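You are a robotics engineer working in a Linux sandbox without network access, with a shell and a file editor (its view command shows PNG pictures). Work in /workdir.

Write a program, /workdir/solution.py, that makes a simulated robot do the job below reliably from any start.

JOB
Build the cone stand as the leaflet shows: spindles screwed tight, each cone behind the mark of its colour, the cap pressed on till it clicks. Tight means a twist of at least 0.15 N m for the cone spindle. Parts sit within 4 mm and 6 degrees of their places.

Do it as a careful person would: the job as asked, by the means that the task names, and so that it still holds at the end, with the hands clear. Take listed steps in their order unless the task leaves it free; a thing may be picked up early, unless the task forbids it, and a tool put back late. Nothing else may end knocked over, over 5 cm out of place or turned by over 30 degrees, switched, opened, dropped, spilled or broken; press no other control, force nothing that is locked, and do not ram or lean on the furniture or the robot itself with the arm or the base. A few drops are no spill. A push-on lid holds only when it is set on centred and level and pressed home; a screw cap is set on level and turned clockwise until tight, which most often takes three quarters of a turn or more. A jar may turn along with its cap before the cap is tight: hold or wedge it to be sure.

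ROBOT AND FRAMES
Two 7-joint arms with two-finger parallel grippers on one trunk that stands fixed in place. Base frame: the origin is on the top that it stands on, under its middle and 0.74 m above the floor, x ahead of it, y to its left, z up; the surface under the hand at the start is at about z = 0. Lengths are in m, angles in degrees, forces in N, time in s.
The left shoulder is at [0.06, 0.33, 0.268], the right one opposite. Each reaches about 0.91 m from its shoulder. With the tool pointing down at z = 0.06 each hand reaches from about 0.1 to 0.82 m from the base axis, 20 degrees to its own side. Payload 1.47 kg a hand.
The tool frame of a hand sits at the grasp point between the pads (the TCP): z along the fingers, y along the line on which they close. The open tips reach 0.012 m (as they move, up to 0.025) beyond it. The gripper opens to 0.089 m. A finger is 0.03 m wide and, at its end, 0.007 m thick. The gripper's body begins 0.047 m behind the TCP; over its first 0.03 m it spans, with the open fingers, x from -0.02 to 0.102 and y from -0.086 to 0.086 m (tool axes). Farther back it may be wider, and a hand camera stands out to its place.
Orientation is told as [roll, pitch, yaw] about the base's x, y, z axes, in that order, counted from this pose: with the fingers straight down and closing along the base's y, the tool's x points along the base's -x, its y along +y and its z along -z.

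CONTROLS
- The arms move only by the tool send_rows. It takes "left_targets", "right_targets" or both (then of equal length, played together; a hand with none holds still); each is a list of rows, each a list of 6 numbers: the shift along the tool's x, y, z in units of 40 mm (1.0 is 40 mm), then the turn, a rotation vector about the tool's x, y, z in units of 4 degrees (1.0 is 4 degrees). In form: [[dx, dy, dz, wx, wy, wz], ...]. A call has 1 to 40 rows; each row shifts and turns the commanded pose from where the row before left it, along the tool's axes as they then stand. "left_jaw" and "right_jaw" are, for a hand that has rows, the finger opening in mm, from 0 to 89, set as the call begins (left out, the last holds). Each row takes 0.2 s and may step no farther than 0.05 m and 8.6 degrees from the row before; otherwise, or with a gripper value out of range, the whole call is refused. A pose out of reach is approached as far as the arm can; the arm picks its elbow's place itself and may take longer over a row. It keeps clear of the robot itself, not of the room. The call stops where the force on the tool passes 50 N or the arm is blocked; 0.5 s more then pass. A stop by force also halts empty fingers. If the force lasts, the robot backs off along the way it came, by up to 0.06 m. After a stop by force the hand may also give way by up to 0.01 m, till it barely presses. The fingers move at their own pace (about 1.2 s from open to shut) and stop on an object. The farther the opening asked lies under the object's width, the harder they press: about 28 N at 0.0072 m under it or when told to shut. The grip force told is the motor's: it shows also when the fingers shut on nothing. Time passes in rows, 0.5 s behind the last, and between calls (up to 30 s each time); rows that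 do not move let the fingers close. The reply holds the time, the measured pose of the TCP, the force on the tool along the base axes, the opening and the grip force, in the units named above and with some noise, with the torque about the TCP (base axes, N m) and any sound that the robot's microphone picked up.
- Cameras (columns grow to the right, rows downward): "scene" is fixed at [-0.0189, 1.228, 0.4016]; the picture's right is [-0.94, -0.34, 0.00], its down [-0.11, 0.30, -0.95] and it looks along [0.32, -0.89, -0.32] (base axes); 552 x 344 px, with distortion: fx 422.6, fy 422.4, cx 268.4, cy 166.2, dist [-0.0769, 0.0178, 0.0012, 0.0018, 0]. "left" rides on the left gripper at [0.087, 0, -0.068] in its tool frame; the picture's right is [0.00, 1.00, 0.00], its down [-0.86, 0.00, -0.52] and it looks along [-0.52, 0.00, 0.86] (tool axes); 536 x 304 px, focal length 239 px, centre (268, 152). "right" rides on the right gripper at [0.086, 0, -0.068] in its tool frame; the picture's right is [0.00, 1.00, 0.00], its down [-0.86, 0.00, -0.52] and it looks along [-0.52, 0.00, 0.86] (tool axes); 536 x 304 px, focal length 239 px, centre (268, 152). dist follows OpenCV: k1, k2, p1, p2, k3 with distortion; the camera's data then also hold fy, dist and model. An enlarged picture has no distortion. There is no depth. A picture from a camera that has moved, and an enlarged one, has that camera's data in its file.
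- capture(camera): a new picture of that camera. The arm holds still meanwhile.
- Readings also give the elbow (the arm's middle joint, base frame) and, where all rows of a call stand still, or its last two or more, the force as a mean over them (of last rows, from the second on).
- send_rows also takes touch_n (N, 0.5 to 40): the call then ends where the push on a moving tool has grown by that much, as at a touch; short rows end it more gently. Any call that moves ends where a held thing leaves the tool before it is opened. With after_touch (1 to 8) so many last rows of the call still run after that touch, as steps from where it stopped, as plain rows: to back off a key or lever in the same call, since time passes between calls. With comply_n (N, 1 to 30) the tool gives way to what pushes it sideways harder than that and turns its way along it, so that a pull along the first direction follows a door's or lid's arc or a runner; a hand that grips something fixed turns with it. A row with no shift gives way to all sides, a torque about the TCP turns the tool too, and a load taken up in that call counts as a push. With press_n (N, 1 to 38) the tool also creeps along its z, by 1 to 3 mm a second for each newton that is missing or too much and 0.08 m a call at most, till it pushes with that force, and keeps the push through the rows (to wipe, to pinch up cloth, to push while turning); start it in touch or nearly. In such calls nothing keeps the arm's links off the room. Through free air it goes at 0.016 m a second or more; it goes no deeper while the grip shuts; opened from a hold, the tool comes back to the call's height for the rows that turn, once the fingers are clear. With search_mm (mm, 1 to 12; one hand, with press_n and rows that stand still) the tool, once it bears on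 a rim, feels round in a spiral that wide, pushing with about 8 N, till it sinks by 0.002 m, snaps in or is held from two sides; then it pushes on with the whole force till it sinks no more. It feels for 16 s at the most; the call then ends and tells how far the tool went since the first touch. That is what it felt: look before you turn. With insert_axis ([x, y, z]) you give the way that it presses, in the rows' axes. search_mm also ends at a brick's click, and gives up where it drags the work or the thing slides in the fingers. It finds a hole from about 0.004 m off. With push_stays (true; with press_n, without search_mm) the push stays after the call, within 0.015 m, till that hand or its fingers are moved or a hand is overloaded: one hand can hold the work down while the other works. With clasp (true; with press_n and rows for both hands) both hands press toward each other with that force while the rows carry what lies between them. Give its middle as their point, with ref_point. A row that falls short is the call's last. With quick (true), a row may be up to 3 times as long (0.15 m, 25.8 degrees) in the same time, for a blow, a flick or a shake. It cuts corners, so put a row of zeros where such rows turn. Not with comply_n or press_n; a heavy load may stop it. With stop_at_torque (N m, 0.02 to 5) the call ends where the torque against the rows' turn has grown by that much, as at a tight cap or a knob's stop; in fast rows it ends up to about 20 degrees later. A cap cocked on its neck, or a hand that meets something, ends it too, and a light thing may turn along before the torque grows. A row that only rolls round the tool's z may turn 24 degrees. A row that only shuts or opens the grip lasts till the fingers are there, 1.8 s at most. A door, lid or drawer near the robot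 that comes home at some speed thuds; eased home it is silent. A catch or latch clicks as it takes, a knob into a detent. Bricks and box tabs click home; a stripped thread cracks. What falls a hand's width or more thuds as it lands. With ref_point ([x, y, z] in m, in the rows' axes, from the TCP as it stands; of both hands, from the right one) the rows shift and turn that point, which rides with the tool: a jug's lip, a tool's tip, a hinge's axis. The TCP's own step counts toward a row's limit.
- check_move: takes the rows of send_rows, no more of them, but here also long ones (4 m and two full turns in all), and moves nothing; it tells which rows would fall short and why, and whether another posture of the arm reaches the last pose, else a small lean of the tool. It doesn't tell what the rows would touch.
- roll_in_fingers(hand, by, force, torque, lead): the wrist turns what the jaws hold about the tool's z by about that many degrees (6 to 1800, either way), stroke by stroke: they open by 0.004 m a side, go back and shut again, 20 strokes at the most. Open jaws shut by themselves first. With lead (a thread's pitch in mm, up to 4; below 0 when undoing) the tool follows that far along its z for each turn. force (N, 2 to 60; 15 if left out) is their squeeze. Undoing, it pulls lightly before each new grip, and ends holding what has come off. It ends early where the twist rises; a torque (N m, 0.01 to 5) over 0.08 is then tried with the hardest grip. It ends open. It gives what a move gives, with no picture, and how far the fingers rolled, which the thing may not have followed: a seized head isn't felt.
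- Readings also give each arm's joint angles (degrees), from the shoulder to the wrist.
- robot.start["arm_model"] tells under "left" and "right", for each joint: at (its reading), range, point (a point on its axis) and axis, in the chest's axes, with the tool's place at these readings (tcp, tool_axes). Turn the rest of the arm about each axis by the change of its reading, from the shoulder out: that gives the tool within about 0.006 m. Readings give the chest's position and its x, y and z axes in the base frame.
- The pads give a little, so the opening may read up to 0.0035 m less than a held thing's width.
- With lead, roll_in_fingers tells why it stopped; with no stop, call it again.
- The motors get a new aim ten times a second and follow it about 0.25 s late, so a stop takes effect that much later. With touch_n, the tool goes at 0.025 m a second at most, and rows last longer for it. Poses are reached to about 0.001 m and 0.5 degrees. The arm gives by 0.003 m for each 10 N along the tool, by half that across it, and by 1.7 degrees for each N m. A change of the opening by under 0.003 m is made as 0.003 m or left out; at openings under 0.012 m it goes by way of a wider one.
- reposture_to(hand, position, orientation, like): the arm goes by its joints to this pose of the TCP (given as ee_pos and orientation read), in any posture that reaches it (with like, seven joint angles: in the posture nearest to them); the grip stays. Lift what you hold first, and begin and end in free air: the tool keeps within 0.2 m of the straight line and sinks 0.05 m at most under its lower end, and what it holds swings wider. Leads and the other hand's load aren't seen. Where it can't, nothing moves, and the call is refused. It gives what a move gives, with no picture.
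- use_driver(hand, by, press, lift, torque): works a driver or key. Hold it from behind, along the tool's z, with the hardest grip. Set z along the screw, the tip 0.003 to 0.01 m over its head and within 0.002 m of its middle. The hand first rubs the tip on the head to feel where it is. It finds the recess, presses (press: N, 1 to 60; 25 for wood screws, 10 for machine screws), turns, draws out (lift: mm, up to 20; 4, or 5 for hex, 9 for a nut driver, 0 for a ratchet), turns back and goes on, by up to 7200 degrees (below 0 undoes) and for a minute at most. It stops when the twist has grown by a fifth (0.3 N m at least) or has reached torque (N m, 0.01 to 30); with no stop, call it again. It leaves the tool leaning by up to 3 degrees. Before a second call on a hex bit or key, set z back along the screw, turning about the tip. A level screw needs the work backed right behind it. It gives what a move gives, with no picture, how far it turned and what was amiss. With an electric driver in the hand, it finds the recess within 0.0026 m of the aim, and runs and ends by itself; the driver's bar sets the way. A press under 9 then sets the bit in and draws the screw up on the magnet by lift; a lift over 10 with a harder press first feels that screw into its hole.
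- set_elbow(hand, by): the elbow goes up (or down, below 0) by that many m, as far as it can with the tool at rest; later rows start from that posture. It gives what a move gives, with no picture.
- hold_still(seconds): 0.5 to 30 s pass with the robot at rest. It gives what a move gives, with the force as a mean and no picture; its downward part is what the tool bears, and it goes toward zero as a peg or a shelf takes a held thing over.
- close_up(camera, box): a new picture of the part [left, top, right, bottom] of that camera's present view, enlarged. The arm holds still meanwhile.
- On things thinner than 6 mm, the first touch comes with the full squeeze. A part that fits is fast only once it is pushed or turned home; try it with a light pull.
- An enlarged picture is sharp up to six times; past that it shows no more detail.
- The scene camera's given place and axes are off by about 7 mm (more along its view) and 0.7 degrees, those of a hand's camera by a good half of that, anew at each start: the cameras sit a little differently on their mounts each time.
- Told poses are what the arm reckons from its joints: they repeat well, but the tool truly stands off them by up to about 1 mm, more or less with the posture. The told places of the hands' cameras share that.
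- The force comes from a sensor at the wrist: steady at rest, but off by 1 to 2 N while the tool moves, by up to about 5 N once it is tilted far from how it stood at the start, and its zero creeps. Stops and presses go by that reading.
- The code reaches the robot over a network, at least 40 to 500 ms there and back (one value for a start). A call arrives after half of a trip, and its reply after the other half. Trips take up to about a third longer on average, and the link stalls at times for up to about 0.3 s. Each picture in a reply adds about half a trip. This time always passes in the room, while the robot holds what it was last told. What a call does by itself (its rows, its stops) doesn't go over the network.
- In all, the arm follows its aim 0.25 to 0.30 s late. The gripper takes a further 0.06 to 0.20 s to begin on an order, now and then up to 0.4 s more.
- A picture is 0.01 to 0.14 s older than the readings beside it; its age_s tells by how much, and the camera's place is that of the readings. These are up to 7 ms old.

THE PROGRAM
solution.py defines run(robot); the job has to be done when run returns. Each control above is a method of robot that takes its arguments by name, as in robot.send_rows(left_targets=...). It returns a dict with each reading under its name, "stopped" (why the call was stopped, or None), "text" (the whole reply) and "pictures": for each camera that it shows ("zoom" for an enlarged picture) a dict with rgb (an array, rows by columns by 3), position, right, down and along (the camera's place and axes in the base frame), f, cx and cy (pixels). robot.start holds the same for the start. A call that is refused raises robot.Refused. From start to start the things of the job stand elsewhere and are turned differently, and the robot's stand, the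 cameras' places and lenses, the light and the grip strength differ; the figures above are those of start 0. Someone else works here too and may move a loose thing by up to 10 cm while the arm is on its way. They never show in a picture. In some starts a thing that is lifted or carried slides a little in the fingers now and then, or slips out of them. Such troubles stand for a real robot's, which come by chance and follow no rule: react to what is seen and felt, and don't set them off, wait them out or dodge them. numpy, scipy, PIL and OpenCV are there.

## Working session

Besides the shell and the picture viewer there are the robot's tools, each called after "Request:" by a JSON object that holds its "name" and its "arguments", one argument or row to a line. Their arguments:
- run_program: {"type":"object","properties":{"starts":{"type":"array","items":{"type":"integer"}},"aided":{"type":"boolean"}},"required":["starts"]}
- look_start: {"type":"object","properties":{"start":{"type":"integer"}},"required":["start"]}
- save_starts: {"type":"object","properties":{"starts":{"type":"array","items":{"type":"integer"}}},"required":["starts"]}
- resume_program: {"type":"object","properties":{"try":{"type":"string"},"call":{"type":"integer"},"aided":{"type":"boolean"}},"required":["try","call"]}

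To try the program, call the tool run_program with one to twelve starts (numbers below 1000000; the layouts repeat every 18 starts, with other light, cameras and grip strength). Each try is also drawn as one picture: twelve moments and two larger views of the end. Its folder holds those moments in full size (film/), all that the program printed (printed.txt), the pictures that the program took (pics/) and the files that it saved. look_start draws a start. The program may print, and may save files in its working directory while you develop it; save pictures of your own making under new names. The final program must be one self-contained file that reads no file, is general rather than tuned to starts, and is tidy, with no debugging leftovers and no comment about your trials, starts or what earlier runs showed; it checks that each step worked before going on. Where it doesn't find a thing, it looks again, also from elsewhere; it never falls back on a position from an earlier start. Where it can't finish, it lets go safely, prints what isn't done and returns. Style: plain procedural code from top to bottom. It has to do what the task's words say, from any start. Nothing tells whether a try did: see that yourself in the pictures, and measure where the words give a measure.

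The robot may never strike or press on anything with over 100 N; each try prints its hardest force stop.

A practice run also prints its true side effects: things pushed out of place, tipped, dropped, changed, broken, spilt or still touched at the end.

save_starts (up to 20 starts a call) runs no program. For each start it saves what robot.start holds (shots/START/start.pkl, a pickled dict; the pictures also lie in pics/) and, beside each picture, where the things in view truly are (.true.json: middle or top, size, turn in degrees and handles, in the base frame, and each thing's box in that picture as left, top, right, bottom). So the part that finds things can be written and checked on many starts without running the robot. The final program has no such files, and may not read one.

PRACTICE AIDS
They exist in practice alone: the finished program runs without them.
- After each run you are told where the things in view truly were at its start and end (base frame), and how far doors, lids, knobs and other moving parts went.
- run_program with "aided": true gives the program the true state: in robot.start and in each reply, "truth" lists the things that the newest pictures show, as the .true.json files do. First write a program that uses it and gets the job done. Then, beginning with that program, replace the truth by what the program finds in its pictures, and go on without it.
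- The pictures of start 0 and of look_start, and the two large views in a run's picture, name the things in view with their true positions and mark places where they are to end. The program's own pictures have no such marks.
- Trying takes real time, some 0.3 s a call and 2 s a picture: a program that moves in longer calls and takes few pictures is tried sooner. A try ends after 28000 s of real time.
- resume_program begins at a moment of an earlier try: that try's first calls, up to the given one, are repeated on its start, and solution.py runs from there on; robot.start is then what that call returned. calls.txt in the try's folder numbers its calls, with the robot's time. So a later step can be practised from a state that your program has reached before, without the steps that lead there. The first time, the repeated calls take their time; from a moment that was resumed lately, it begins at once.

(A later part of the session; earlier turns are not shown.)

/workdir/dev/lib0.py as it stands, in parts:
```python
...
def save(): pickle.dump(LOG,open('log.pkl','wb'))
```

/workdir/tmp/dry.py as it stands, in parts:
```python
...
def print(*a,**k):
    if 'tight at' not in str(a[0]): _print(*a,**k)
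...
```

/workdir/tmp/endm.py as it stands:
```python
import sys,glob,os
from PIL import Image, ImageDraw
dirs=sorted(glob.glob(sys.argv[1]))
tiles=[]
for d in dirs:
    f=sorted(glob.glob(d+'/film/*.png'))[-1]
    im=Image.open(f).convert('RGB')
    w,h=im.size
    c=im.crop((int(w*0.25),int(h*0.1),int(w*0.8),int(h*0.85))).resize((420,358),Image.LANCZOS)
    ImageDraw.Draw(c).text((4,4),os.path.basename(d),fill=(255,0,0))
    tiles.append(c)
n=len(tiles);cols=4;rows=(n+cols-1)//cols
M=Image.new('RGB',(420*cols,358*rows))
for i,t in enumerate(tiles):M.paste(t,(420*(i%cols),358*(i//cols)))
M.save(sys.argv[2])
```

Request:
{"name": "run_program", "arguments": {
  "starts": [4015,4018,4021,4023,4028,4030,5003,5010,5016,5022,5031,5044]
}}

```text
start 4015: the program ran to its end; ended at 991 s after 511 calls; force stops 0; side effects: none; picture: runs/038_start4015/film.png
truly, at the start (base frame, m): cone dish middle [0.12, 0.804, 0.007], turned -10.0 degrees; thread cone middle [0.363, 0.428, 0.084], turned 1.0 degrees; cone dish middle [0.325, 0.795, 0.007], turned 176.0 degrees; thread cone middle [0.388, 0.586, 0.084], turned 14.0 degrees; lower pole middle [0.385, 0.325, 0.087], turned -90.0 degrees; upper pole middle [0.385, 0.235, 0.094], turned -90.0 degrees; thread guide bar middle [0.376, 0.093, 0.008], turned 3.0 degrees; cone spindle middle [0.27, 0.245, 0.048], turned 20.0 degrees; cone spindle middle [0.33, 0.259, 0.01], turned -102.0 degrees; leaflet middle [0.591, 0.408, 0.133], turned -93.0 degrees; base foam middle [0.29, -0.095, 0.012], turned 0.0 degrees; latex layer middle [0.29, -0.183, 0.012], turned 0.0 degrees; cone stand base middle [0.225, 0.45, 0.026], turned -90.0 degrees; pocket spring middle [0.355, -0.274, 0.05], turned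 70.0 degrees
truly, at the end (base frame, m): cone dish middle [0.225, 0.534, 0.025], turned -36.0 degrees; thread cone middle [0.225, 0.535, 0.105], turned 44.0 degrees; cone dish middle [0.224, 0.365, 0.025], turned 164.0 degrees; thread cone middle [0.226, 0.366, 0.105], turned -16.0 degrees; lower pole middle [0.225, 0.45, 0.093], turned 0.0 degrees; upper pole middle [0.225, 0.45, 0.222], turned -90.0 degrees; thread guide bar middle [0.225, 0.45, 0.288], turned 89.0 degrees; pole cap middle [0.224, 0.45, 0.305], turned 149.0 degrees
The spindle is tight at 0.27 N m.
The spindle is tight at 0.24 N m.

start 4018: the program ran to its end; ended at 817 s after 482 calls; force stops 0; side effects: none; picture: runs/038_start4018/film.png
truly, at the start (base frame, m): cone dish middle [0.216, 0.791, 0.007], turned 8.0 degrees; thread cone middle [0.385, 0.415, 0.084], turned 38.0 degrees; cone dish middle [0.384, 0.72, 0.007], turned 150.0 degrees; thread cone middle [0.402, 0.562, 0.084], turned -81.0 degrees; lower pole middle [0.385, 0.325, 0.087], turned -90.0 degrees; upper pole middle [0.385, 0.235, 0.094], turned -90.0 degrees; thread guide bar middle [0.305, 0.039, 0.008], turned -37.0 degrees; cone spindle middle [0.254, 0.219, 0.048], turned 9.0 degrees; cone spindle middle [0.323, 0.267, 0.048], turned -4.0 degrees; pole cap middle [0.185, 0.227, 0.009], turned -168.0 degrees; leaflet middle [0.587, 0.448, 0.133], turned -93.0 degrees; cone stand base middle [0.225, 0.45, 0.026], turned -90.0 degrees; base foam middle [0.29, -0.095, 0.012], turned 0.0 degrees; latex layer middle [0.29, -0.183, 0.012], turned 0.0 degrees; pocket spring middle [0.355, -0.274, 0.05], turned 70.0 degrees
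truly, at the end (base frame, m): cone dish middle [0.224, 0.535, 0.025], turned -16.0 degrees; thread cone middle [0.226, 0.536, 0.105], turned 68.0 degrees; cone dish middle [0.225, 0.365, 0.025], turned 161.0 degrees; thread cone middle [0.226, 0.364, 0.105], turned -109.0 degrees; lower pole middle [0.225, 0.45, 0.093], turned 0.0 degrees; upper pole middle [0.225, 0.45, 0.222], turned -91.0 degrees; thread guide bar middle [0.226, 0.45, 0.288], turned 89.0 degrees; pole cap middle [0.225, 0.45, 0.305], turned -47.0 degrees
The spindle is tight at 0.24 N m.
The spindle is tight at 0.26 N m.

start 4021: the program ran to its end; ended at 922 s after 572 calls; force stops 0; side effects: none; picture: runs/038_start4021/film.png
truly, at the start (base frame, m): cone dish middle [0.167, 0.726, 0.007], turned -118.0 degrees; thread cone middle [0.387, 0.422, 0.084], turned 3.0 degrees; cone dish middle [0.351, 0.765, 0.007], turned 136.0 degrees; thread cone middle [0.378, 0.567, 0.084], turned 22.0 degrees; lower pole middle [0.385, 0.325, 0.087], turned -90.0 degrees; upper pole middle [0.385, 0.235, 0.094], turned -90.0 degrees; thread guide bar middle [0.288, 0.095, 0.008], turned 35.0 degrees; cone spindle middle [0.242, 0.254, 0.01], turned -150.0 degrees; cone spindle middle [0.303, 0.247, 0.048], turned 7.0 degrees; leaflet middle [0.583, 0.397, 0.133], turned -91.0 degrees; cone stand base middle [0.225, 0.45, 0.026], turned -90.0 degrees; base foam middle [0.29, -0.095, 0.012], turned 0.0 degrees; latex layer middle [0.29, -0.183, 0.012], turned 0.0 degrees; pocket spring middle [0.355, -0.274, 0.05], turned 70.0 degrees
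truly, at the end (base frame, m): cone dish middle [0.225, 0.364, 0.025], turned -152.0 degrees; thread cone middle [0.225, 0.536, 0.105], turned 34.0 degrees; cone dish middle [0.225, 0.535, 0.025], turned 134.0 degrees; thread cone middle [0.226, 0.365, 0.105], turned 8.0 degrees; lower pole middle [0.225, 0.45, 0.093], turned 0.0 degrees; upper pole middle [0.226, 0.45, 0.222], turned -90.0 degrees; thread guide bar middle [0.226, 0.45, 0.288], turned 90.0 degrees; pole cap middle [0.226, 0.45, 0.305], turned 138.0 degrees
Trouble: the dish is not where it was.
The spindle is tight at 0.22 N m.
The spindle is tight at 0.23 N m.

start 4023: the program ran to its end; ended at 868 s after 528 calls; force stops 0; side effects: none; picture: runs/038_start4023/film.png
truly, at the start (base frame, m): cone dish middle [0.208, 0.749, 0.007], turned -112.0 degrees; thread cone middle [0.359, 0.389, 0.084], turned 3.0 degrees; cone dish middle [0.409, 0.737, 0.007], turned -56.0 degrees; thread cone middle [0.418, 0.532, 0.084], turned -178.0 degrees; lower pole middle [0.385, 0.275, 0.087], turned -90.0 degrees; upper pole middle [0.385, 0.185, 0.094], turned -90.0 degrees; thread guide bar middle [0.14, 0.026, 0.008], turned 51.0 degrees; cone spindle middle [0.135, 0.183, 0.048], turned 31.0 degrees; cone spindle middle [0.277, 0.175, 0.01], turned 169.0 degrees; pole cap middle [0.198, 0.157, 0.009], turned 4.0 degrees; base foam middle [0.29, -0.145, 0.012], turned 0.0 degrees; leaflet middle [0.604, 0.403, 0.133], turned -93.0 degrees; cone stand base middle [0.225, 0.4, 0.026], turned -90.0 degrees; latex layer middle [0.29, -0.233, 0.012], turned 0.0 degrees; pocket spring middle [0.355, -0.324, 0.05], turned 70.0 degrees
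truly, at the end (base frame, m): cone dish middle [0.225, 0.315, 0.025], turned 142.0 degrees; thread cone middle [0.225, 0.485, 0.105], turned 45.0 degrees; cone dish middle [0.226, 0.486, 0.025], turned -50.0 degrees; thread cone middle [0.226, 0.314, 0.105], turned 134.0 degrees; lower pole middle [0.225, 0.4, 0.093], turned -90.0 degrees; upper pole middle [0.225, 0.4, 0.222], turned -91.0 degrees; thread guide bar middle [0.226, 0.399, 0.288], turned -91.0 degrees; pole cap middle [0.225, 0.4, 0.305], turned 152.0 degrees
The spindle is tight at 0.26 N m.
The spindle is tight at 0.22 N m.

start 4028: the program ran to its end; ended at 817 s after 501 calls; force stops 0; side effects: none; picture: runs/038_start4028/film.png
truly, at the start (base frame, m): cone dish middle [0.207, 0.676, 0.007], turned -51.0 degrees; thread cone middle [0.412, 0.376, 0.084], turned 92.0 degrees; cone dish middle [0.415, 0.738, 0.007], turned -67.0 degrees; thread cone middle [0.414, 0.506, 0.084], turned 60.0 degrees; lower pole middle [0.385, 0.275, 0.087], turned -90.0 degrees; upper pole middle [0.385, 0.185, 0.094], turned -90.0 degrees; thread guide bar middle [0.22, 0.09, 0.008], turned 11.0 degrees; cone spindle middle [0.228, 0.207, 0.048], turned 29.0 degrees; cone spindle middle [0.297, 0.171, 0.048], turned -12.0 degrees; leaflet middle [0.618, 0.387, 0.133], turned -92.0 degrees; cone stand base middle [0.225, 0.4, 0.026], turned -90.0 degrees; base foam middle [0.29, -0.145, 0.012], turned 0.0 degrees
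truly, at the end (base frame, m): cone dish middle [0.224, 0.315, 0.025], turned -102.0 degrees; thread cone middle [0.225, 0.487, 0.105], turned 144.0 degrees; cone dish middle [0.225, 0.486, 0.025], turned -64.0 degrees; thread cone middle [0.225, 0.314, 0.105], turned 28.0 degrees; lower pole middle [0.225, 0.4, 0.093], turned -90.0 degrees; upper pole middle [0.225, 0.4, 0.222], turned -90.0 degrees; thread guide bar middle [0.226, 0.4, 0.288], turned 90.0 degrees; pole cap middle [0.225, 0.4, 0.305], turned 151.0 degrees
The spindle is tight at 0.22 N m.
The spindle is tight at 0.23 N m.
Trouble: the cap has slid between the fingers, or its place has shifted.
Trouble: the cap has slid between the fingers, or its place has shifted.

start 4030: the program ran to its end; ended at 1025 s after 542 calls; force stops 0; side effects: none; picture: runs/038_start4030/film.png
truly, at the start (base frame, m): cone dish middle [0.163, 0.726, 0.007], turned 134.0 degrees; thread cone middle [0.383, 0.429, 0.084], turned -3.0 degrees; cone dish middle [0.388, 0.741, 0.007], turned 95.0 degrees; thread cone middle [0.382, 0.568, 0.084], turned 39.0 degrees; lower pole middle [0.385, 0.325, 0.087], turned -90.0 degrees; upper pole middle [0.385, 0.235, 0.094], turned -90.0 degrees; thread guide bar middle [0.399, 0.143, 0.008], turned 146.0 degrees; cone spindle middle [0.248, 0.258, 0.01], turned -23.0 degrees; cone spindle middle [0.321, 0.259, 0.01], turned 54.0 degrees; pole cap middle [0.176, 0.216, 0.009], turned 3.0 degrees; leaflet middle [0.586, 0.442, 0.133], turned -95.0 degrees; cone stand base middle [0.225, 0.45, 0.026], turned -90.0 degrees; base foam middle [0.29, -0.095, 0.012], turned 0.0 degrees; latex layer middle [0.29, -0.183, 0.012], turned 0.0 degrees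; pocket spring middle [0.355, -0.274, 0.05], turned 70.0 degrees
truly, at the end (base frame, m): cone dish middle [0.224, 0.365, 0.025], turned 100.0 degrees; thread cone middle [0.223, 0.537, 0.105], turned 28.0 degrees; cone dish middle [0.224, 0.536, 0.025], turned 93.0 degrees; thread cone middle [0.226, 0.366, 0.105], turned 26.0 degrees; lower pole middle [0.224, 0.45, 0.093], turned 0.0 degrees; upper pole middle [0.224, 0.45, 0.222], turned -91.0 degrees; thread guide bar middle [0.225, 0.45, 0.288], turned -91.0 degrees; pole cap middle [0.224, 0.45, 0.305], turned 145.0 degrees
The spindle is tight at 0.25 N m.
The spindle is tight at 0.24 N m.

start 5003: the program ran to its end; ended at 851 s after 498 calls; force stops 0; side effects: none; picture: runs/038_start5003/film.png
truly, at the start (base frame, m): cone dish middle [0.1, 0.729, 0.007], turned 20.0 degrees; thread cone middle [0.364, 0.37, 0.084], turned 2.0 degrees; cone dish middle [0.38, 0.666, 0.007], turned 154.0 degrees; thread cone middle [0.403, 0.509, 0.084], turned 34.0 degrees; lower pole middle [0.385, 0.275, 0.087], turned -90.0 degrees; upper pole middle [0.385, 0.185, 0.094], turned -90.0 degrees; thread guide bar middle [0.042, 0.159, 0.008], turned -9.0 degrees; cone spindle middle [0.226, 0.203, 0.048], turned -10.0 degrees; cone spindle middle [0.309, 0.178, 0.01], turned -129.0 degrees; leaflet middle [0.61, 0.36, 0.133], turned -89.0 degrees; cone stand base middle [0.225, 0.4, 0.026], turned -90.0 degrees; base foam middle [0.29, -0.145, 0.012], turned 0.0 degrees; latex layer middle [0.29, -0.233, 0.012], turned 0.0 degrees
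truly, at the end (base frame, m): cone dish middle [0.225, 0.486, 0.025], turned -20.0 degrees; thread cone middle [0.225, 0.486, 0.105], turned 46.0 degrees; cone dish middle [0.225, 0.315, 0.025], turned 83.0 degrees; thread cone middle [0.225, 0.315, 0.105], turned -16.0 degrees; lower pole middle [0.225, 0.4, 0.093], turned -90.0 degrees; upper pole middle [0.225, 0.4, 0.222], turned -91.0 degrees; thread guide bar middle [0.225, 0.4, 0.288], turned 89.0 degrees; pole cap middle [0.225, 0.4, 0.305], turned 142.0 degrees
The spindle is tight at 0.25 N m.
The spindle is tight at 0.26 N m.

start 5010: the program ran to its end; ended at 999 s after 619 calls; force stops 0; side effects: none; picture: runs/038_start5010/film.png
truly, at the start (base frame, m): cone dish middle [0.11, 0.703, 0.007], turned 90.0 degrees; thread cone middle [0.4, 0.445, 0.084], turned -11.0 degrees; cone dish middle [0.347, 0.737, 0.007], turned 13.0 degrees; thread cone middle [0.417, 0.579, 0.084], turned 90.0 degrees; lower pole middle [0.385, 0.325, 0.087], turned -90.0 degrees; upper pole middle [0.385, 0.235, 0.094], turned -90.0 degrees; thread guide bar middle [0.21, 0.086, 0.008], turned -124.0 degrees; cone spindle middle [0.248, 0.243, 0.01], turned -87.0 degrees; cone spindle middle [0.322, 0.243, 0.048], turned 1.0 degrees; pole cap middle [0.19, 0.264, 0.009], turned 12.0 degrees; leaflet middle [0.607, 0.425, 0.133], turned -85.0 degrees; cone stand base middle [0.225, 0.45, 0.026], turned -90.0 degrees; base foam middle [0.29, -0.095, 0.012], turned 0.0 degrees; latex layer middle [0.29, -0.183, 0.012], turned 0.0 degrees; pocket spring middle [0.355, -0.274, 0.05], turned 70.0 degrees
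truly, at the end (base frame, m): cone dish middle [0.225, 0.364, 0.025], turned 16.0 degrees; thread cone middle [0.225, 0.535, 0.105], turned 81.0 degrees; cone dish middle [0.224, 0.535, 0.025], turned 12.0 degrees; thread cone middle [0.226, 0.365, 0.105], turned 62.0 degrees; lower pole middle [0.225, 0.45, 0.093], turned 0.0 degrees; upper pole middle [0.225, 0.45, 0.222], turned -90.0 degrees; thread guide bar middle [0.225, 0.45, 0.288], turned 89.0 degrees; pole cap middle [0.225, 0.45, 0.305], turned -14.0 degrees
The spindle is tight at 0.24 N m.
The spindle is tight at 0.26 N m.
Trouble: the yellow cone slipped out of the fingers.
Trouble: the cap slipped out of the fingers.

start 5016: the program ran to its end; ended at 1343 s after 680 calls; force stops 0; side effects: none; picture: runs/038_start5016/film.png
truly, at the start (base frame, m): cone dish middle [0.146, 0.704, 0.007], turned 106.0 degrees; thread cone middle [0.382, 0.453, 0.084], turned -20.0 degrees; cone dish middle [0.436, 0.805, 0.007], turned 126.0 degrees; thread cone middle [0.395, 0.596, 0.084], turned -165.0 degrees; lower pole middle [0.385, 0.325, 0.087], turned -90.0 degrees; upper pole middle [0.385, 0.235, 0.094], turned -90.0 degrees; thread guide bar middle [0.362, 0.122, 0.008], turned 17.0 degrees; cone spindle middle [0.254, 0.235, 0.01], turned 145.0 degrees; cone spindle middle [0.332, 0.24, 0.01], turned 99.0 degrees; pole cap middle [0.149, 0.218, 0.009], turned -35.0 degrees; base foam middle [0.29, -0.095, 0.012], turned 0.0 degrees; latex layer middle [0.29, -0.183, 0.012], turned 0.0 degrees; cone stand base middle [0.225, 0.45, 0.026], turned -90.0 degrees; pocket spring middle [0.355, -0.274, 0.05], turned 70.0 degrees
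truly, at the end (base frame, m): cone dish middle [0.226, 0.365, 0.025], turned 94.0 degrees; thread cone middle [0.226, 0.536, 0.105], turned 8.0 degrees; cone dish middle [0.225, 0.536, 0.025], turned 124.0 degrees; thread cone middle [0.226, 0.365, 0.105], turned 167.0 degrees; lower pole middle [0.225, 0.45, 0.093], turned 0.0 degrees; upper pole middle [0.225, 0.45, 0.222], turned -90.0 degrees; thread guide bar middle [0.225, 0.449, 0.288], turned 89.0 degrees; pole cap middle [0.225, 0.45, 0.305], turned 107.0 degrees
Trouble: the dish slipped out of the fingers.
The spindle is tight at 0.27 N m.
The spindle is tight at 0.29 N m.
Trouble: the red cone has slid between the fingers, or its place has shifted.
Trouble: the bar slipped out of the fingers.

start 5022: the program ran to its end; ended at 864 s after 497 calls; force stops 0; side effects: none; picture: runs/038_start5022/film.png
truly, at the start (base frame, m): cone dish middle [0.206, 0.694, 0.007], turned -67.0 degrees; thread cone middle [0.378, 0.373, 0.084], turned 3.0 degrees; cone dish middle [0.384, 0.706, 0.007], turned 2.0 degrees; thread cone middle [0.402, 0.495, 0.084], turned 12.0 degrees; lower pole middle [0.385, 0.275, 0.087], turned -90.0 degrees; upper pole middle [0.385, 0.185, 0.094], turned -90.0 degrees; thread guide bar middle [0.231, 0.037, 0.008], turned -13.0 degrees; cone spindle middle [0.326, 0.293, 0.048], turned 1.0 degrees; cone spindle middle [0.274, 0.195, 0.048], turned -2.0 degrees; pole cap middle [0.16, 0.202, 0.009], turned 53.0 degrees; base foam middle [0.29, -0.145, 0.012], turned 0.0 degrees; latex layer middle [0.29, -0.233, 0.012], turned 0.0 degrees; leaflet middle [0.62, 0.361, 0.133], turned -89.0 degrees; pocket spring middle [0.355, -0.324, 0.05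], turned 70.0 degrees; cone stand base middle [0.225, 0.4, 0.026], turned -90.0 degrees
truly, at the end (base frame, m): cone dish middle [0.224, 0.315, 0.025], turned -157.0 degrees; thread cone middle [0.226, 0.486, 0.105], turned 39.0 degrees; cone dish middle [0.225, 0.486, 0.025], turned 5.0 degrees; thread cone middle [0.226, 0.315, 0.105], turned -32.0 degrees; lower pole middle [0.225, 0.4, 0.093], turned -90.0 degrees; upper pole middle [0.225, 0.401, 0.222], turned -90.0 degrees; thread guide bar middle [0.225, 0.4, 0.288], turned 89.0 degrees; pole cap middle [0.225, 0.401, 0.305], turned -170.0 degrees
The spindle is tight at 0.22 N m.
The spindle is tight at 0.22 N m.
Trouble: the red cone has slid between the fingers, or its place has shifted.

start 5031: the program ran to its end; ended at 1007 s after 620 calls; force stops 0; side effects: none; picture: runs/038_start5031/film.png
truly, at the start (base frame, m): cone dish middle [0.208, 0.749, 0.007], turned -112.0 degrees; thread cone middle [0.359, 0.389, 0.084], turned 3.0 degrees; cone dish middle [0.409, 0.737, 0.007], turned -56.0 degrees; thread cone middle [0.418, 0.532, 0.084], turned -178.0 degrees; lower pole middle [0.385, 0.275, 0.087], turned -90.0 degrees; upper pole middle [0.385, 0.185, 0.094], turned -90.0 degrees; thread guide bar middle [0.14, 0.026, 0.008], turned 51.0 degrees; cone spindle middle [0.135, 0.183, 0.048], turned 31.0 degrees; cone spindle middle [0.277, 0.175, 0.01], turned 169.0 degrees; pole cap middle [0.198, 0.157, 0.009], turned 4.0 degrees; leaflet middle [0.604, 0.403, 0.133], turned -93.0 degrees; cone stand base middle [0.225, 0.4, 0.026], turned -90.0 degrees; base foam middle [0.29, -0.145, 0.012], turned 0.0 degrees
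truly, at the end (base frame, m): cone dish middle [0.223, 0.314, 0.025], turned 155.0 degrees; thread cone middle [0.225, 0.485, 0.105], turned 32.0 degrees; cone dish middle [0.225, 0.484, 0.025], turned -62.0 degrees; thread cone middle [0.225, 0.313, 0.105], turned 158.0 degrees; lower pole middle [0.224, 0.398, 0.093], turned -91.0 degrees; upper pole middle [0.224, 0.399, 0.222], turned -91.0 degrees; thread guide bar middle [0.224, 0.399, 0.288], turned -92.0 degrees; pole cap middle [0.224, 0.399, 0.305], turned 136.0 degrees
The spindle is tight at 0.25 N m.
Trouble: the spindle does not screw down.
The spindle is tight at 0.29 N m.
Trouble: the upper pole has slid between the fingers, or its place has shifted.

start 5044: the program ran to its end; ended at 1038 s after 540 calls; force stops 0; side effects: none; picture: runs/038_start5044/film.png
truly, at the start (base frame, m): cone dish middle [0.216, 0.791, 0.007], turned 8.0 degrees; thread cone middle [0.385, 0.415, 0.084], turned 38.0 degrees; cone dish middle [0.384, 0.72, 0.007], turned 150.0 degrees; thread cone middle [0.402, 0.562, 0.084], turned -81.0 degrees; lower pole middle [0.385, 0.325, 0.087], turned -90.0 degrees; upper pole middle [0.385, 0.235, 0.094], turned -90.0 degrees; thread guide bar middle [0.305, 0.039, 0.008], turned -37.0 degrees; cone spindle middle [0.254, 0.219, 0.048], turned 9.0 degrees; cone spindle middle [0.323, 0.267, 0.048], turned -4.0 degrees; pole cap middle [0.185, 0.227, 0.009], turned -168.0 degrees; leaflet middle [0.587, 0.448, 0.133], turned -93.0 degrees; cone stand base middle [0.225, 0.45, 0.026], turned -90.0 degrees; base foam middle [0.29, -0.095, 0.012], turned 0.0 degrees; latex layer middle [0.29, -0.183, 0.012], turned 0.0 degrees; pocket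 spring middle [0.355, -0.274, 0.05], turned 70.0 degrees
truly, at the end (base frame, m): cone dish middle [0.223, 0.534, 0.025], turned -16.0 degrees; thread cone middle [0.225, 0.536, 0.105], turned 64.0 degrees; cone dish middle [0.223, 0.364, 0.025], turned 161.0 degrees; thread cone middle [0.225, 0.365, 0.105], turned -106.0 degrees; lower pole middle [0.224, 0.45, 0.093], turned 0.0 degrees; upper pole middle [0.224, 0.45, 0.222], turned -91.0 degrees; thread guide bar middle [0.224, 0.45, 0.288], turned 89.0 degrees; pole cap middle [0.224, 0.45, 0.305], turned -47.0 degrees
The spindle is tight at 0.25 N m.
The spindle is tight at 0.26 N m.
Trouble: the red cone is not where it was.
```

```bash
cd /workdir && python tmp/endm.py 'runs/038_start*' tmp/end38.png; for s in 5010 5016 5031 4028 5022; do echo "== $s"; cat runs/038_start$s/printed.txt; grep -n -i -E "thud|crack|left the|leaves|slip" runs/038_start$s/calls.txt | head -8; done; head -5 runs/038_start5031/calls.txt; grep -n "does not screw down" solution.py
```

```text
== 5010
The spindle is tight at 0.24 N m.
The spindle is tight at 0.26 N m.
Trouble: the yellow cone slipped out of the fingers.
Trouble: the cap slipped out of the fingers.
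== 5016
Trouble: the dish slipped out of the fingers.
The spindle is tight at 0.27 N m.
The spindle is tight at 0.29 N m.
Trouble: the red cone has slid between the fingers, or its place has shifted.
Trouble: the bar slipped out of the fingers.
== 5031
The spindle is tight at 0.25 N m.
Trouble: the spindle does not screw down.
The spindle is tight at 0.29 N m.
Trouble: the upper pole has slid between the fingers, or its place has shifted.
== 4028
The spindle is tight at 0.22 N m.
The spindle is tight at 0.23 N m.
Trouble: the cap has slid between the fingers, or its place has shifted.
Trouble: the cap has slid between the fingers, or its place has shifted.
== 5022
The spindle is tight at 0.22 N m.
The spindle is tight at 0.22 N m.
Trouble: the red cone has slid between the fingers, or its place has shifted.
1 1.1 s send_rows
2 2.1 s send_rows
3 5.8 s reposture_to
4 6.7 s send_rows
5 6.8 s capture
2252:    raise Failed("the spindle does not screw down")
```

View /workdir/tmp/end38.png

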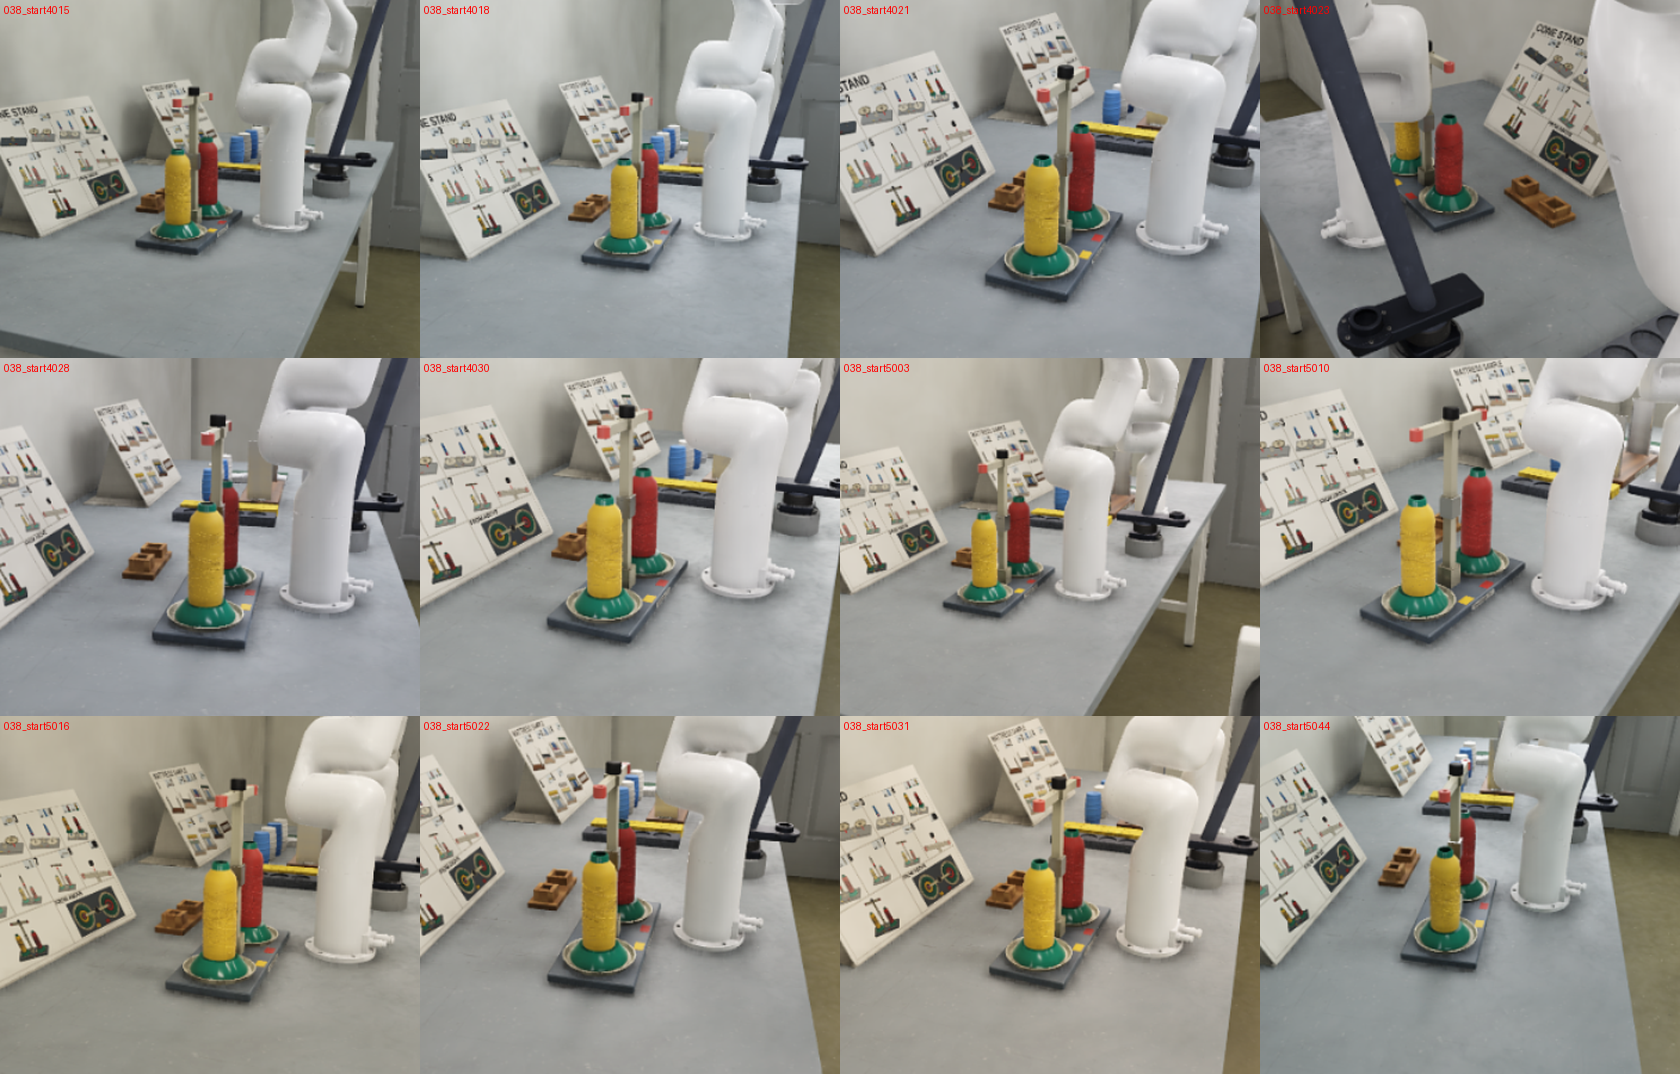

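View /workdir/runs/037_start4022/film.png

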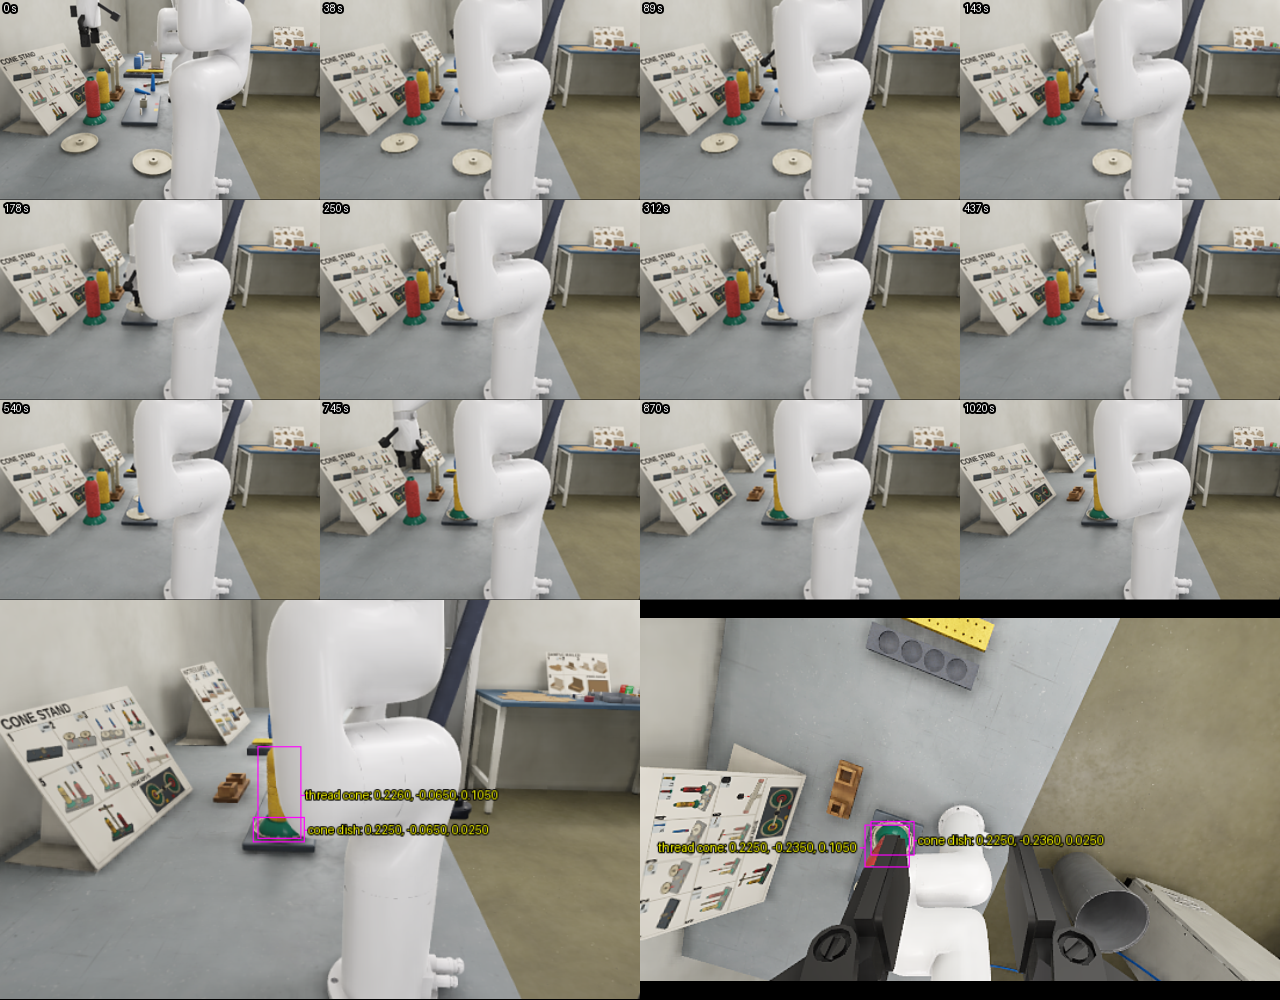

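```bash
cd /workdir && python - <<'E'
from PIL import Image
import glob
fs=sorted(glob.glob('runs/037_start4022/pics/*.png'), key=lambda f:int(f.split('/')[-1].split('_')[0]))[-6:]
im=Image.new('RGB',(536*3,304*2))
for i,f in enumerate(fs):
    im.paste(Image.open(f).resize((536,304)),((i%3)*536,(i//3)*304))
im.save('tmp/l4022.png');print(fs)
E
sed -n 2195,2300p solution.py; grep -n -i "click" solution.py
```

```text
['runs/037_start4022/pics/646_zoom.png', 'runs/037_start4022/pics/648_zoom.png', 'runs/037_start4022/pics/665_zoom.png', 'runs/037_start4022/pics/668_right.png', 'runs/037_start4022/pics/671_right.png', 'runs/037_start4022/pics/675_right.png']
    travel(hand, spindle.pose @ pickup.grasp @ shift(z=-BACK_OFF), pickup.angles)
    set_jaw(hand, pickup.opening)
    measure_carrier(hand, "spindle")
    state.retreats[hand] = tcp(hand)
    if not creep(hand, spindle.pose @ pickup.grasp, 0.005):
        raise Failed("the fingers met something on the way to the spindle")


def shut_on(hand, spindle):
    set_jaw(hand, 0)
    if gap(hand) < 0.012:
        doubt(spindle)
        spindle.twist = 0
        raise Failed("the spindle is not between the fingers")


def pull_tight(hand, spindle):
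    """Grips the spindle and turns on in small steps. Notes the twist that two of the readings reached."""
    act("hold_still", seconds=0.5)
    rest, twists = twist(hand, spindle), [0, 0]
    shut_on(hand, spindle)
    for _ in range(PULL // 3):
        send(hand, [turned_with(spindle, state.aims[hand], 3)])
        twists = sorted(twists + [twist(hand, spindle) - rest])
        if twists[-2] > 1.6 * TIGHT:
            break
    spindle.twist = max(spindle.twist, twists[-2])


def leave(hand):
    state.tried.pop()
    state.retreats[hand] = tcp(hand) @ shift(z=-BACK_OFF)
    retreat(hand)
    measure_carrier(hand, "spindle")


def screw_down(spindle):
    """Screws the spindle down from above, stroke by stroke, and pulls it as tight as that grip can."""
    hand = state.main
    pickup = next((pickup for pickup in pickups(spindle) if pickup.tilt == 0), None)
    if not pickup:
        raise Failed("the hand cannot come at the spindle from above")
    reach_for(spindle, pickup)
    centre, spindle.twist, is_down, pulls = spindle.pose @ pickup.grasp, 0, False, 0
    first, last = (sweep(hand, centre, surroundings(spindle)[2], sign) for sign in (-1, 1))
    for _ in range(4000 // (last - first) if last - first > PULL else 0):
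        roll(hand, centre, first, 23)
        if is_down:
            pull_tight(hand, spindle)
            is_down = spindle.twist > TIGHT / 2
            pulls += is_down
        else:
            shut_on(hand, spindle)
            is_down = roll(hand, centre, last, 14, PITCH, stop_at_torque=0.1)
        set_jaw(hand, 0.028)
        if spindle.twist > WELL_TIGHT or pulls > 1:
            return leave(hand)
    raise Failed("the spindle does not screw down")


def pull_by_knurl(spindle):
    """Takes the spindle from the side at its thick end, where the fingers have more leverage, and pulls on."""
    hand = state.main
    things, _, room = surroundings(spindle)
    for pickup in sorted(grasps_by(spindle, holds_round(24, [12], 20), 56), key=lambda pickup: pickup.cost):
        way = [turned_with(spindle, spindle.pose @ pickup.grasp, angle) for angle in range(0, PULL + 1, 10)]
        angles = [posture(hand, pose, pickup.angles) for pose in way]
        if all(a is not None and np.abs(a - pickup.angles).max() < 60 and clearance(arm_balls(hand, a), things) > 0.012
               and hand_room(pose, pickup.opening, pickup.width, room, []) > 0.002 for pose, a in zip(way, angles)):
            reach_for(spindle, pickup)
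            pull_tight(hand, spindle)
            set_jaw(hand, pickup.opening)
            return leave(hand)


def tighten(spindle):
    if spindle.twist < 1.1 * TIGHT:
        screw_down(spindle)
        if spindle.twist < WELL_TIGHT:
            pull_by_knurl(spindle)
    if spindle.twist < 1.1 * TIGHT:
        raise Failed("the spindle does not get tight")
    print("The spindle is tight at %.2f N m." % spindle.twist)


def has_clicked():
    sounds = [line for line in state.reading["text"].splitlines() if line.startswith("heard")]
    return any("snap" in line or "click" in line for line in sounds)


def push_down(hand, thing, most):
    """Pushes down millimetre by millimetre, up to that force. A click marks the thing as done."""
    rest = force(hand)[2]
    for _ in range(30):
        send(hand, [raised(state.aims[hand], -0.001)])
        thing.done |= has_clicked()
        if force(hand)[2] - rest > (min(most, 12) if thing.done else most):
            break
    send(hand, [raised(tcp(hand), 0.0005)])


def push_on(hand, goal, entry):
    """Sets the held cap on the pole's tip and pushes it as hard as the fingers hold it."""
    cap = state.loads[hand].thing
    for sunk in hops(hand, goal, entry):
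        if sunk > 0.0015:
2280:def has_clicked():
2282:    return any("snap" in line or "click" in line for line in sounds)
2286:    """Pushes down millimetre by millimetre, up to that force. A click marks the thing as done."""
2290:        thing.done |= has_clicked()
2307:    """Presses on the cap with the shut fingertips till it clicks."""
2319:        raise Failed("no click was heard")
```

View /workdir/tmp/l4022.png

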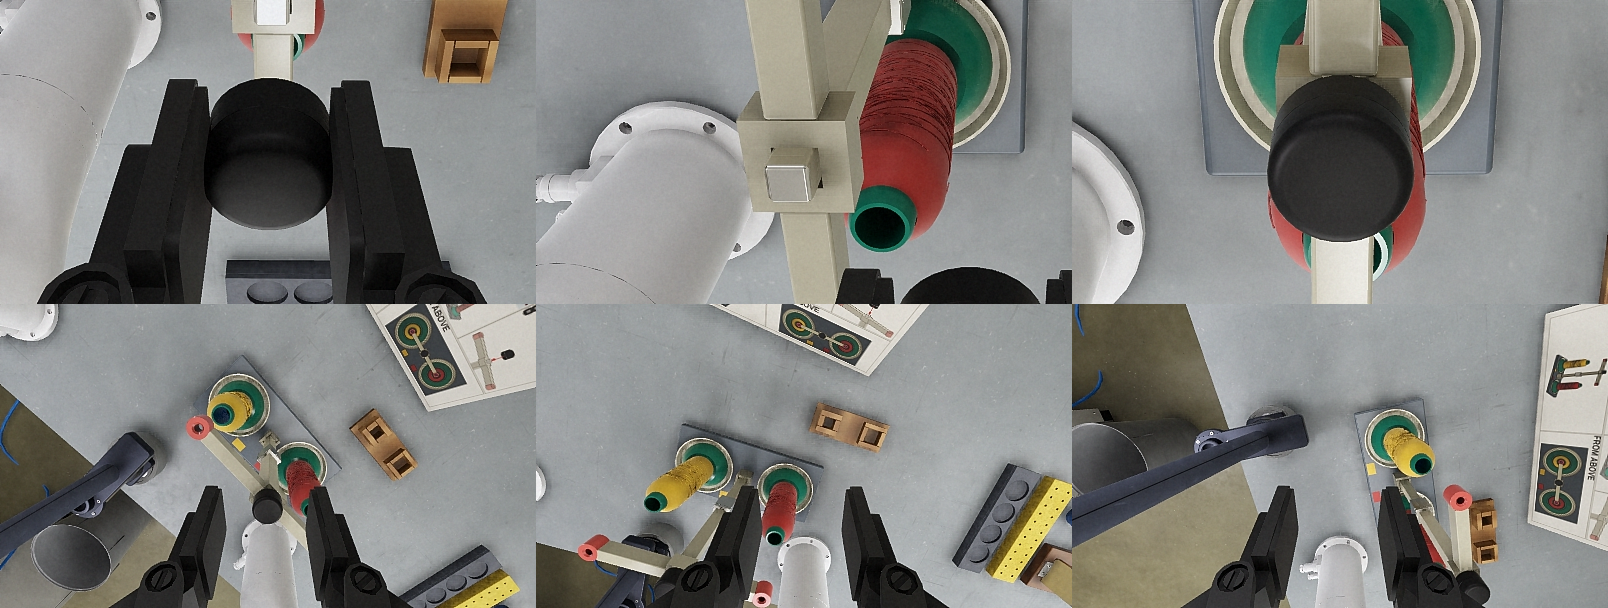

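```bash
cd /workdir && python - <<'E'
import glob,re
L=[l.split() for l in open('runs/038_start5031/calls.txt')]
pics={int(f.split('/')[-1].split('_')[0]):f for f in glob.glob('runs/038_start5031/pics/*.png')}
out=[];prev=None;n=0
for l in L:
    k=l[3]
    if k==prev and k=='send_rows': n+=1; continue
    if n: out[-1]+='x%d'%(n+1)
    n=0
    if 100<int(l[0])<470: out.append('%s@%s:%s'%(l[0],l[1].split('.')[0],k[:4]))
    elif not out: out.append('')
    prev=k
print(' '.join(out))
E
```

```text
x2x2x2x2x6x2 101@180:sendx10 111@197:clos 112@205:chec 113@206:send 114@207:repo 115@209:repo 116@210:repo 117@211:send 118@211:capt 119@212:clos 120@212:chec 121@214:send 122@214:clos 123@218:send 124@218:clos 125@220:sendx2 127@222:chec 128@224:send 129@226:repo 130@227:repo 131@229:repo 132@230:send 133@230:clos 134@230:clos 135@231:sendx7 142@243:clos 143@247:repo 144@248:send 145@248:clos 146@253:sendx42 188@353:hold 189@354:sendx17 206@374:hold 207@375:sendx11 218@385:clos 219@401:repo 220@402:repo 221@403:sendx2 223@405:capt 224@405:clos 225@406:chec 226@408:send 227@408:clos 228@412:send 229@412:clos 230@414:sendx2 232@416:chec 233@419:send 234@420:repo 235@422:repo 236@423:repo 237@425:send 238@425:clos 239@428:sendx4 243@434:clos 244@438:chec 245@440:repo 246@441:repo 247@442:send 248@442:capt 249@443:clos 250@443:chec 251@446:send 252@446:clos 253@450:send 254@450:clos 255@452:sendx2 257@454:chec 258@457:send 259@459:repo 260@460:repo 261@462:repo 262@463:send 263@463:clos 264@464:clos 265@465:sendx15 280@488:clos 281@491:chec 282@493:repo 283@494:repo 284@496:repo 285@497:send 286@497:clos 287@501:sendx26 313@561:hold 314@563:sendx21 335@592:hold 336@593:sendx21 357@622:hold 358@623:sendx21 379@651:hold 380@652:sendx22 402@686:repo 403@688:repo 404@689:repo 405@690:sendx2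 407@692:clos 408@697:sendx10 418@716:hold 419@717:sendx10 429@727:clos 430@732:repo 431@733:sendx2 433@735:capt 434@735:clos 435@735:chec 436@738:send 437@738:clos 438@742:send 439@742:clos 440@744:sendx3 443@750:repo 444@752:repo 445@753:send 446@753:clos 447@755:send 448@755:clos 449@756:send 450@757:hold 451@759:sendx7 458@777:clos 459@782:repo 460@784:repo 461@786:send 462@786:capt 463@787:clos 464@787:chec 465@789:send 466@789:clos 467@793:send 468@794:clos 469@796:sendx2x7x2x3x6x3x7x2x2x6x2x15
```

View /workdir/runs/038_start5031/film.png

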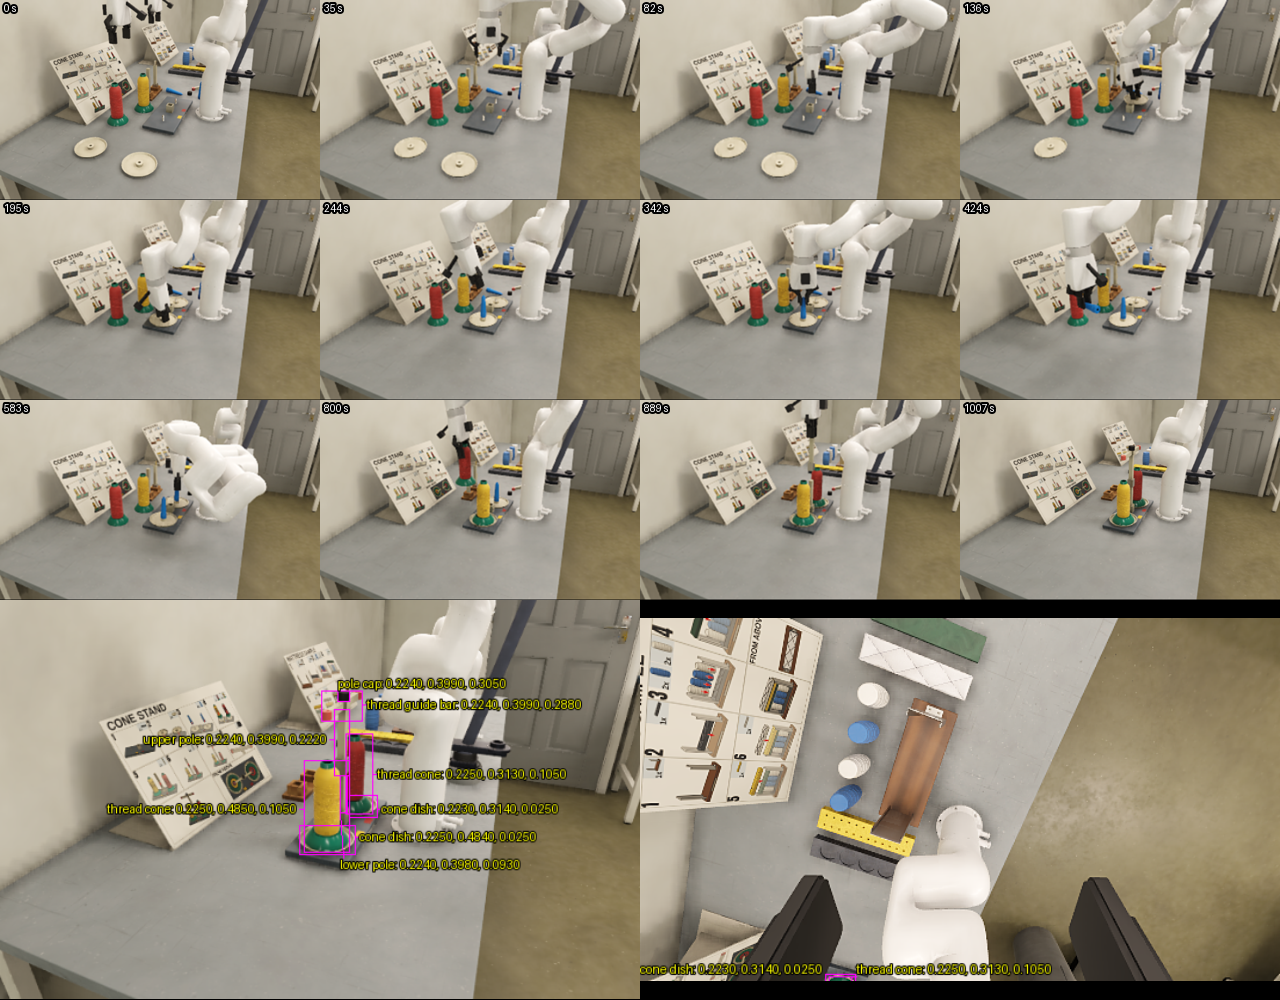

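```bash
cd /workdir && python - <<'E'
from PIL import Image, ImageDraw
import glob
pics={int(f.split('/')[-1].split('_')[0]):f for f in glob.glob('runs/038_start5031/pics/*.png')}
want=[145,218,286,407,429,448]
im=Image.new('RGB',(536*3,304*2))
for i,k in enumerate(want):
    j=min(pics,key=lambda a:abs(a-k))
    p=Image.open(pics[j]).resize((536,304)); ImageDraw.Draw(p).text((4,4),pics[j].split('/')[-1],fill=(255,0,0))
    im.paste(p,((i%3)*536,(i//3)*304))
im.save('tmp/l5031.png')
E
sed -n 2323,2425p solution.py
```

```text
def begin(robot):
    vars(state).clear()
    state.robot, state.reading = robot, robot.start
    state.things, state.bulges, state.tried, state.greys = [], [], [], {}
    state.loads, state.retreats = dict.fromkeys(HANDS), dict.fromkeys(HANDS)
    state.aims = {hand: tcp(hand) for hand in HANDS}
    state.last_stops = {hand: joints(hand) for hand in HANDS}
    state.arms = {hand: straight_arm(robot.start["arm_model"][hand], robot.start["chest position"]) for hand in HANDS}
    state.mounts = {hand: mount_of(hand, robot.start["pictures"][hand]) for hand in HANDS}
    state.lenses = {hand: new_view(hand, robot.start["pictures"][hand]) for hand in HANDS}
    state.red_side = 1


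def open_steps():
    """The leaflet's steps that are not done yet, in its order."""
    steps = [("dish", 1), ("dish", -1), ("spindle", -1), ("spindle", 1), ("yellow cone", -state.red_side),
             ("red cone", state.red_side), ("lower pole", 0), ("upper pole", 0), ("bar", 0), ("cap", 0)]
    return [step for step in steps if not (part_at(*step) and part_at(*step).done)]


def recover(kind, side=None):
    """Takes the hands out of the work, and finds the base, the cones and the parts of this kind if they are lost."""
    for hand in HANDS:
        if state.retreats[hand] is not None and not state.loads[hand]:
            set_jaw(hand, max(gap(hand), 0.03))
        retreat(hand)
    for thing in [state.base] + all_of("red cone") + all_of("yellow cone") + all_of(kind):
        may_be_in = thing.kind == kind and side is not None and not part_at(kind, side)
        if thing.lost and not (may_be_in and settle_in(thing, side)):
            find_again(thing)


def prepare(kind):
    recover(kind)
    for hand in HANDS:
        put_aside(hand)
    make_room(kind)


def do_step(kind, side):
    recover(kind, side)
    if not part_at(kind, side):
        put_on(kind, side)
    part = part_at(kind, side)
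    if kind == "spindle":
        tighten(part)
    if kind == "cap" and not part.done:
        press_home(part)
    part.done = True


def persist(tries, action, *arguments):
    """Does the action, beginning anew when it fails. Tells whether it was done."""
    return any(attempt(action, *arguments) for _ in range(tries))


def inspect():
    """Looks over the stand. A part that is not seen in its place, also on a closer look, counts as not done."""
    hand = state.main
    views = [look_from(hand, pose) for pose in itertools.islice(overlooks(hand, middle(state.base)), 3)]
    for part in state.things:
        if part.carrier:
            sightings = [match_resting(new_thing(part.kind, part.pose), view, 0.004) for view in views]
            supports = [sighting.support for sighting in sightings if sighting.share > 0.3 and sighting.shown >= 20]
            if supports and max(supports) < 0.3 and not settle_in(part, part.side):
                doubt(part)


def stand_back(hand):
    """Lets go of what is still held and takes the hand clear of the work."""
    retreat(hand)
    put_aside(hand)
    rise(hand)
    if hand == state.main:
        park(hand)


def build():
    """Takes the first open step again and again till none is left, or till one has gone wrong too often."""
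    tries = collections.Counter()
    for _ in range(2):
        while open_steps():
            step = open_steps()[0]
            tries[step] += 1
            if tries[step] > 18:
                return
            attempt(do_step, *step)
        persist(2, inspect)
        if not open_steps():
            return


def run(robot):
    begin(robot)
    if persist(3, survey):
        for kind in ("bar", "cap"):
            persist(3, prepare, kind)
        build()
        for hand in HANDS:
            persist(3, stand_back, hand)
    for kind, side in open_steps():
        print("Not done: the %s%s." % (kind, ("", " on the second stud", " on the first stud")[side]))
```

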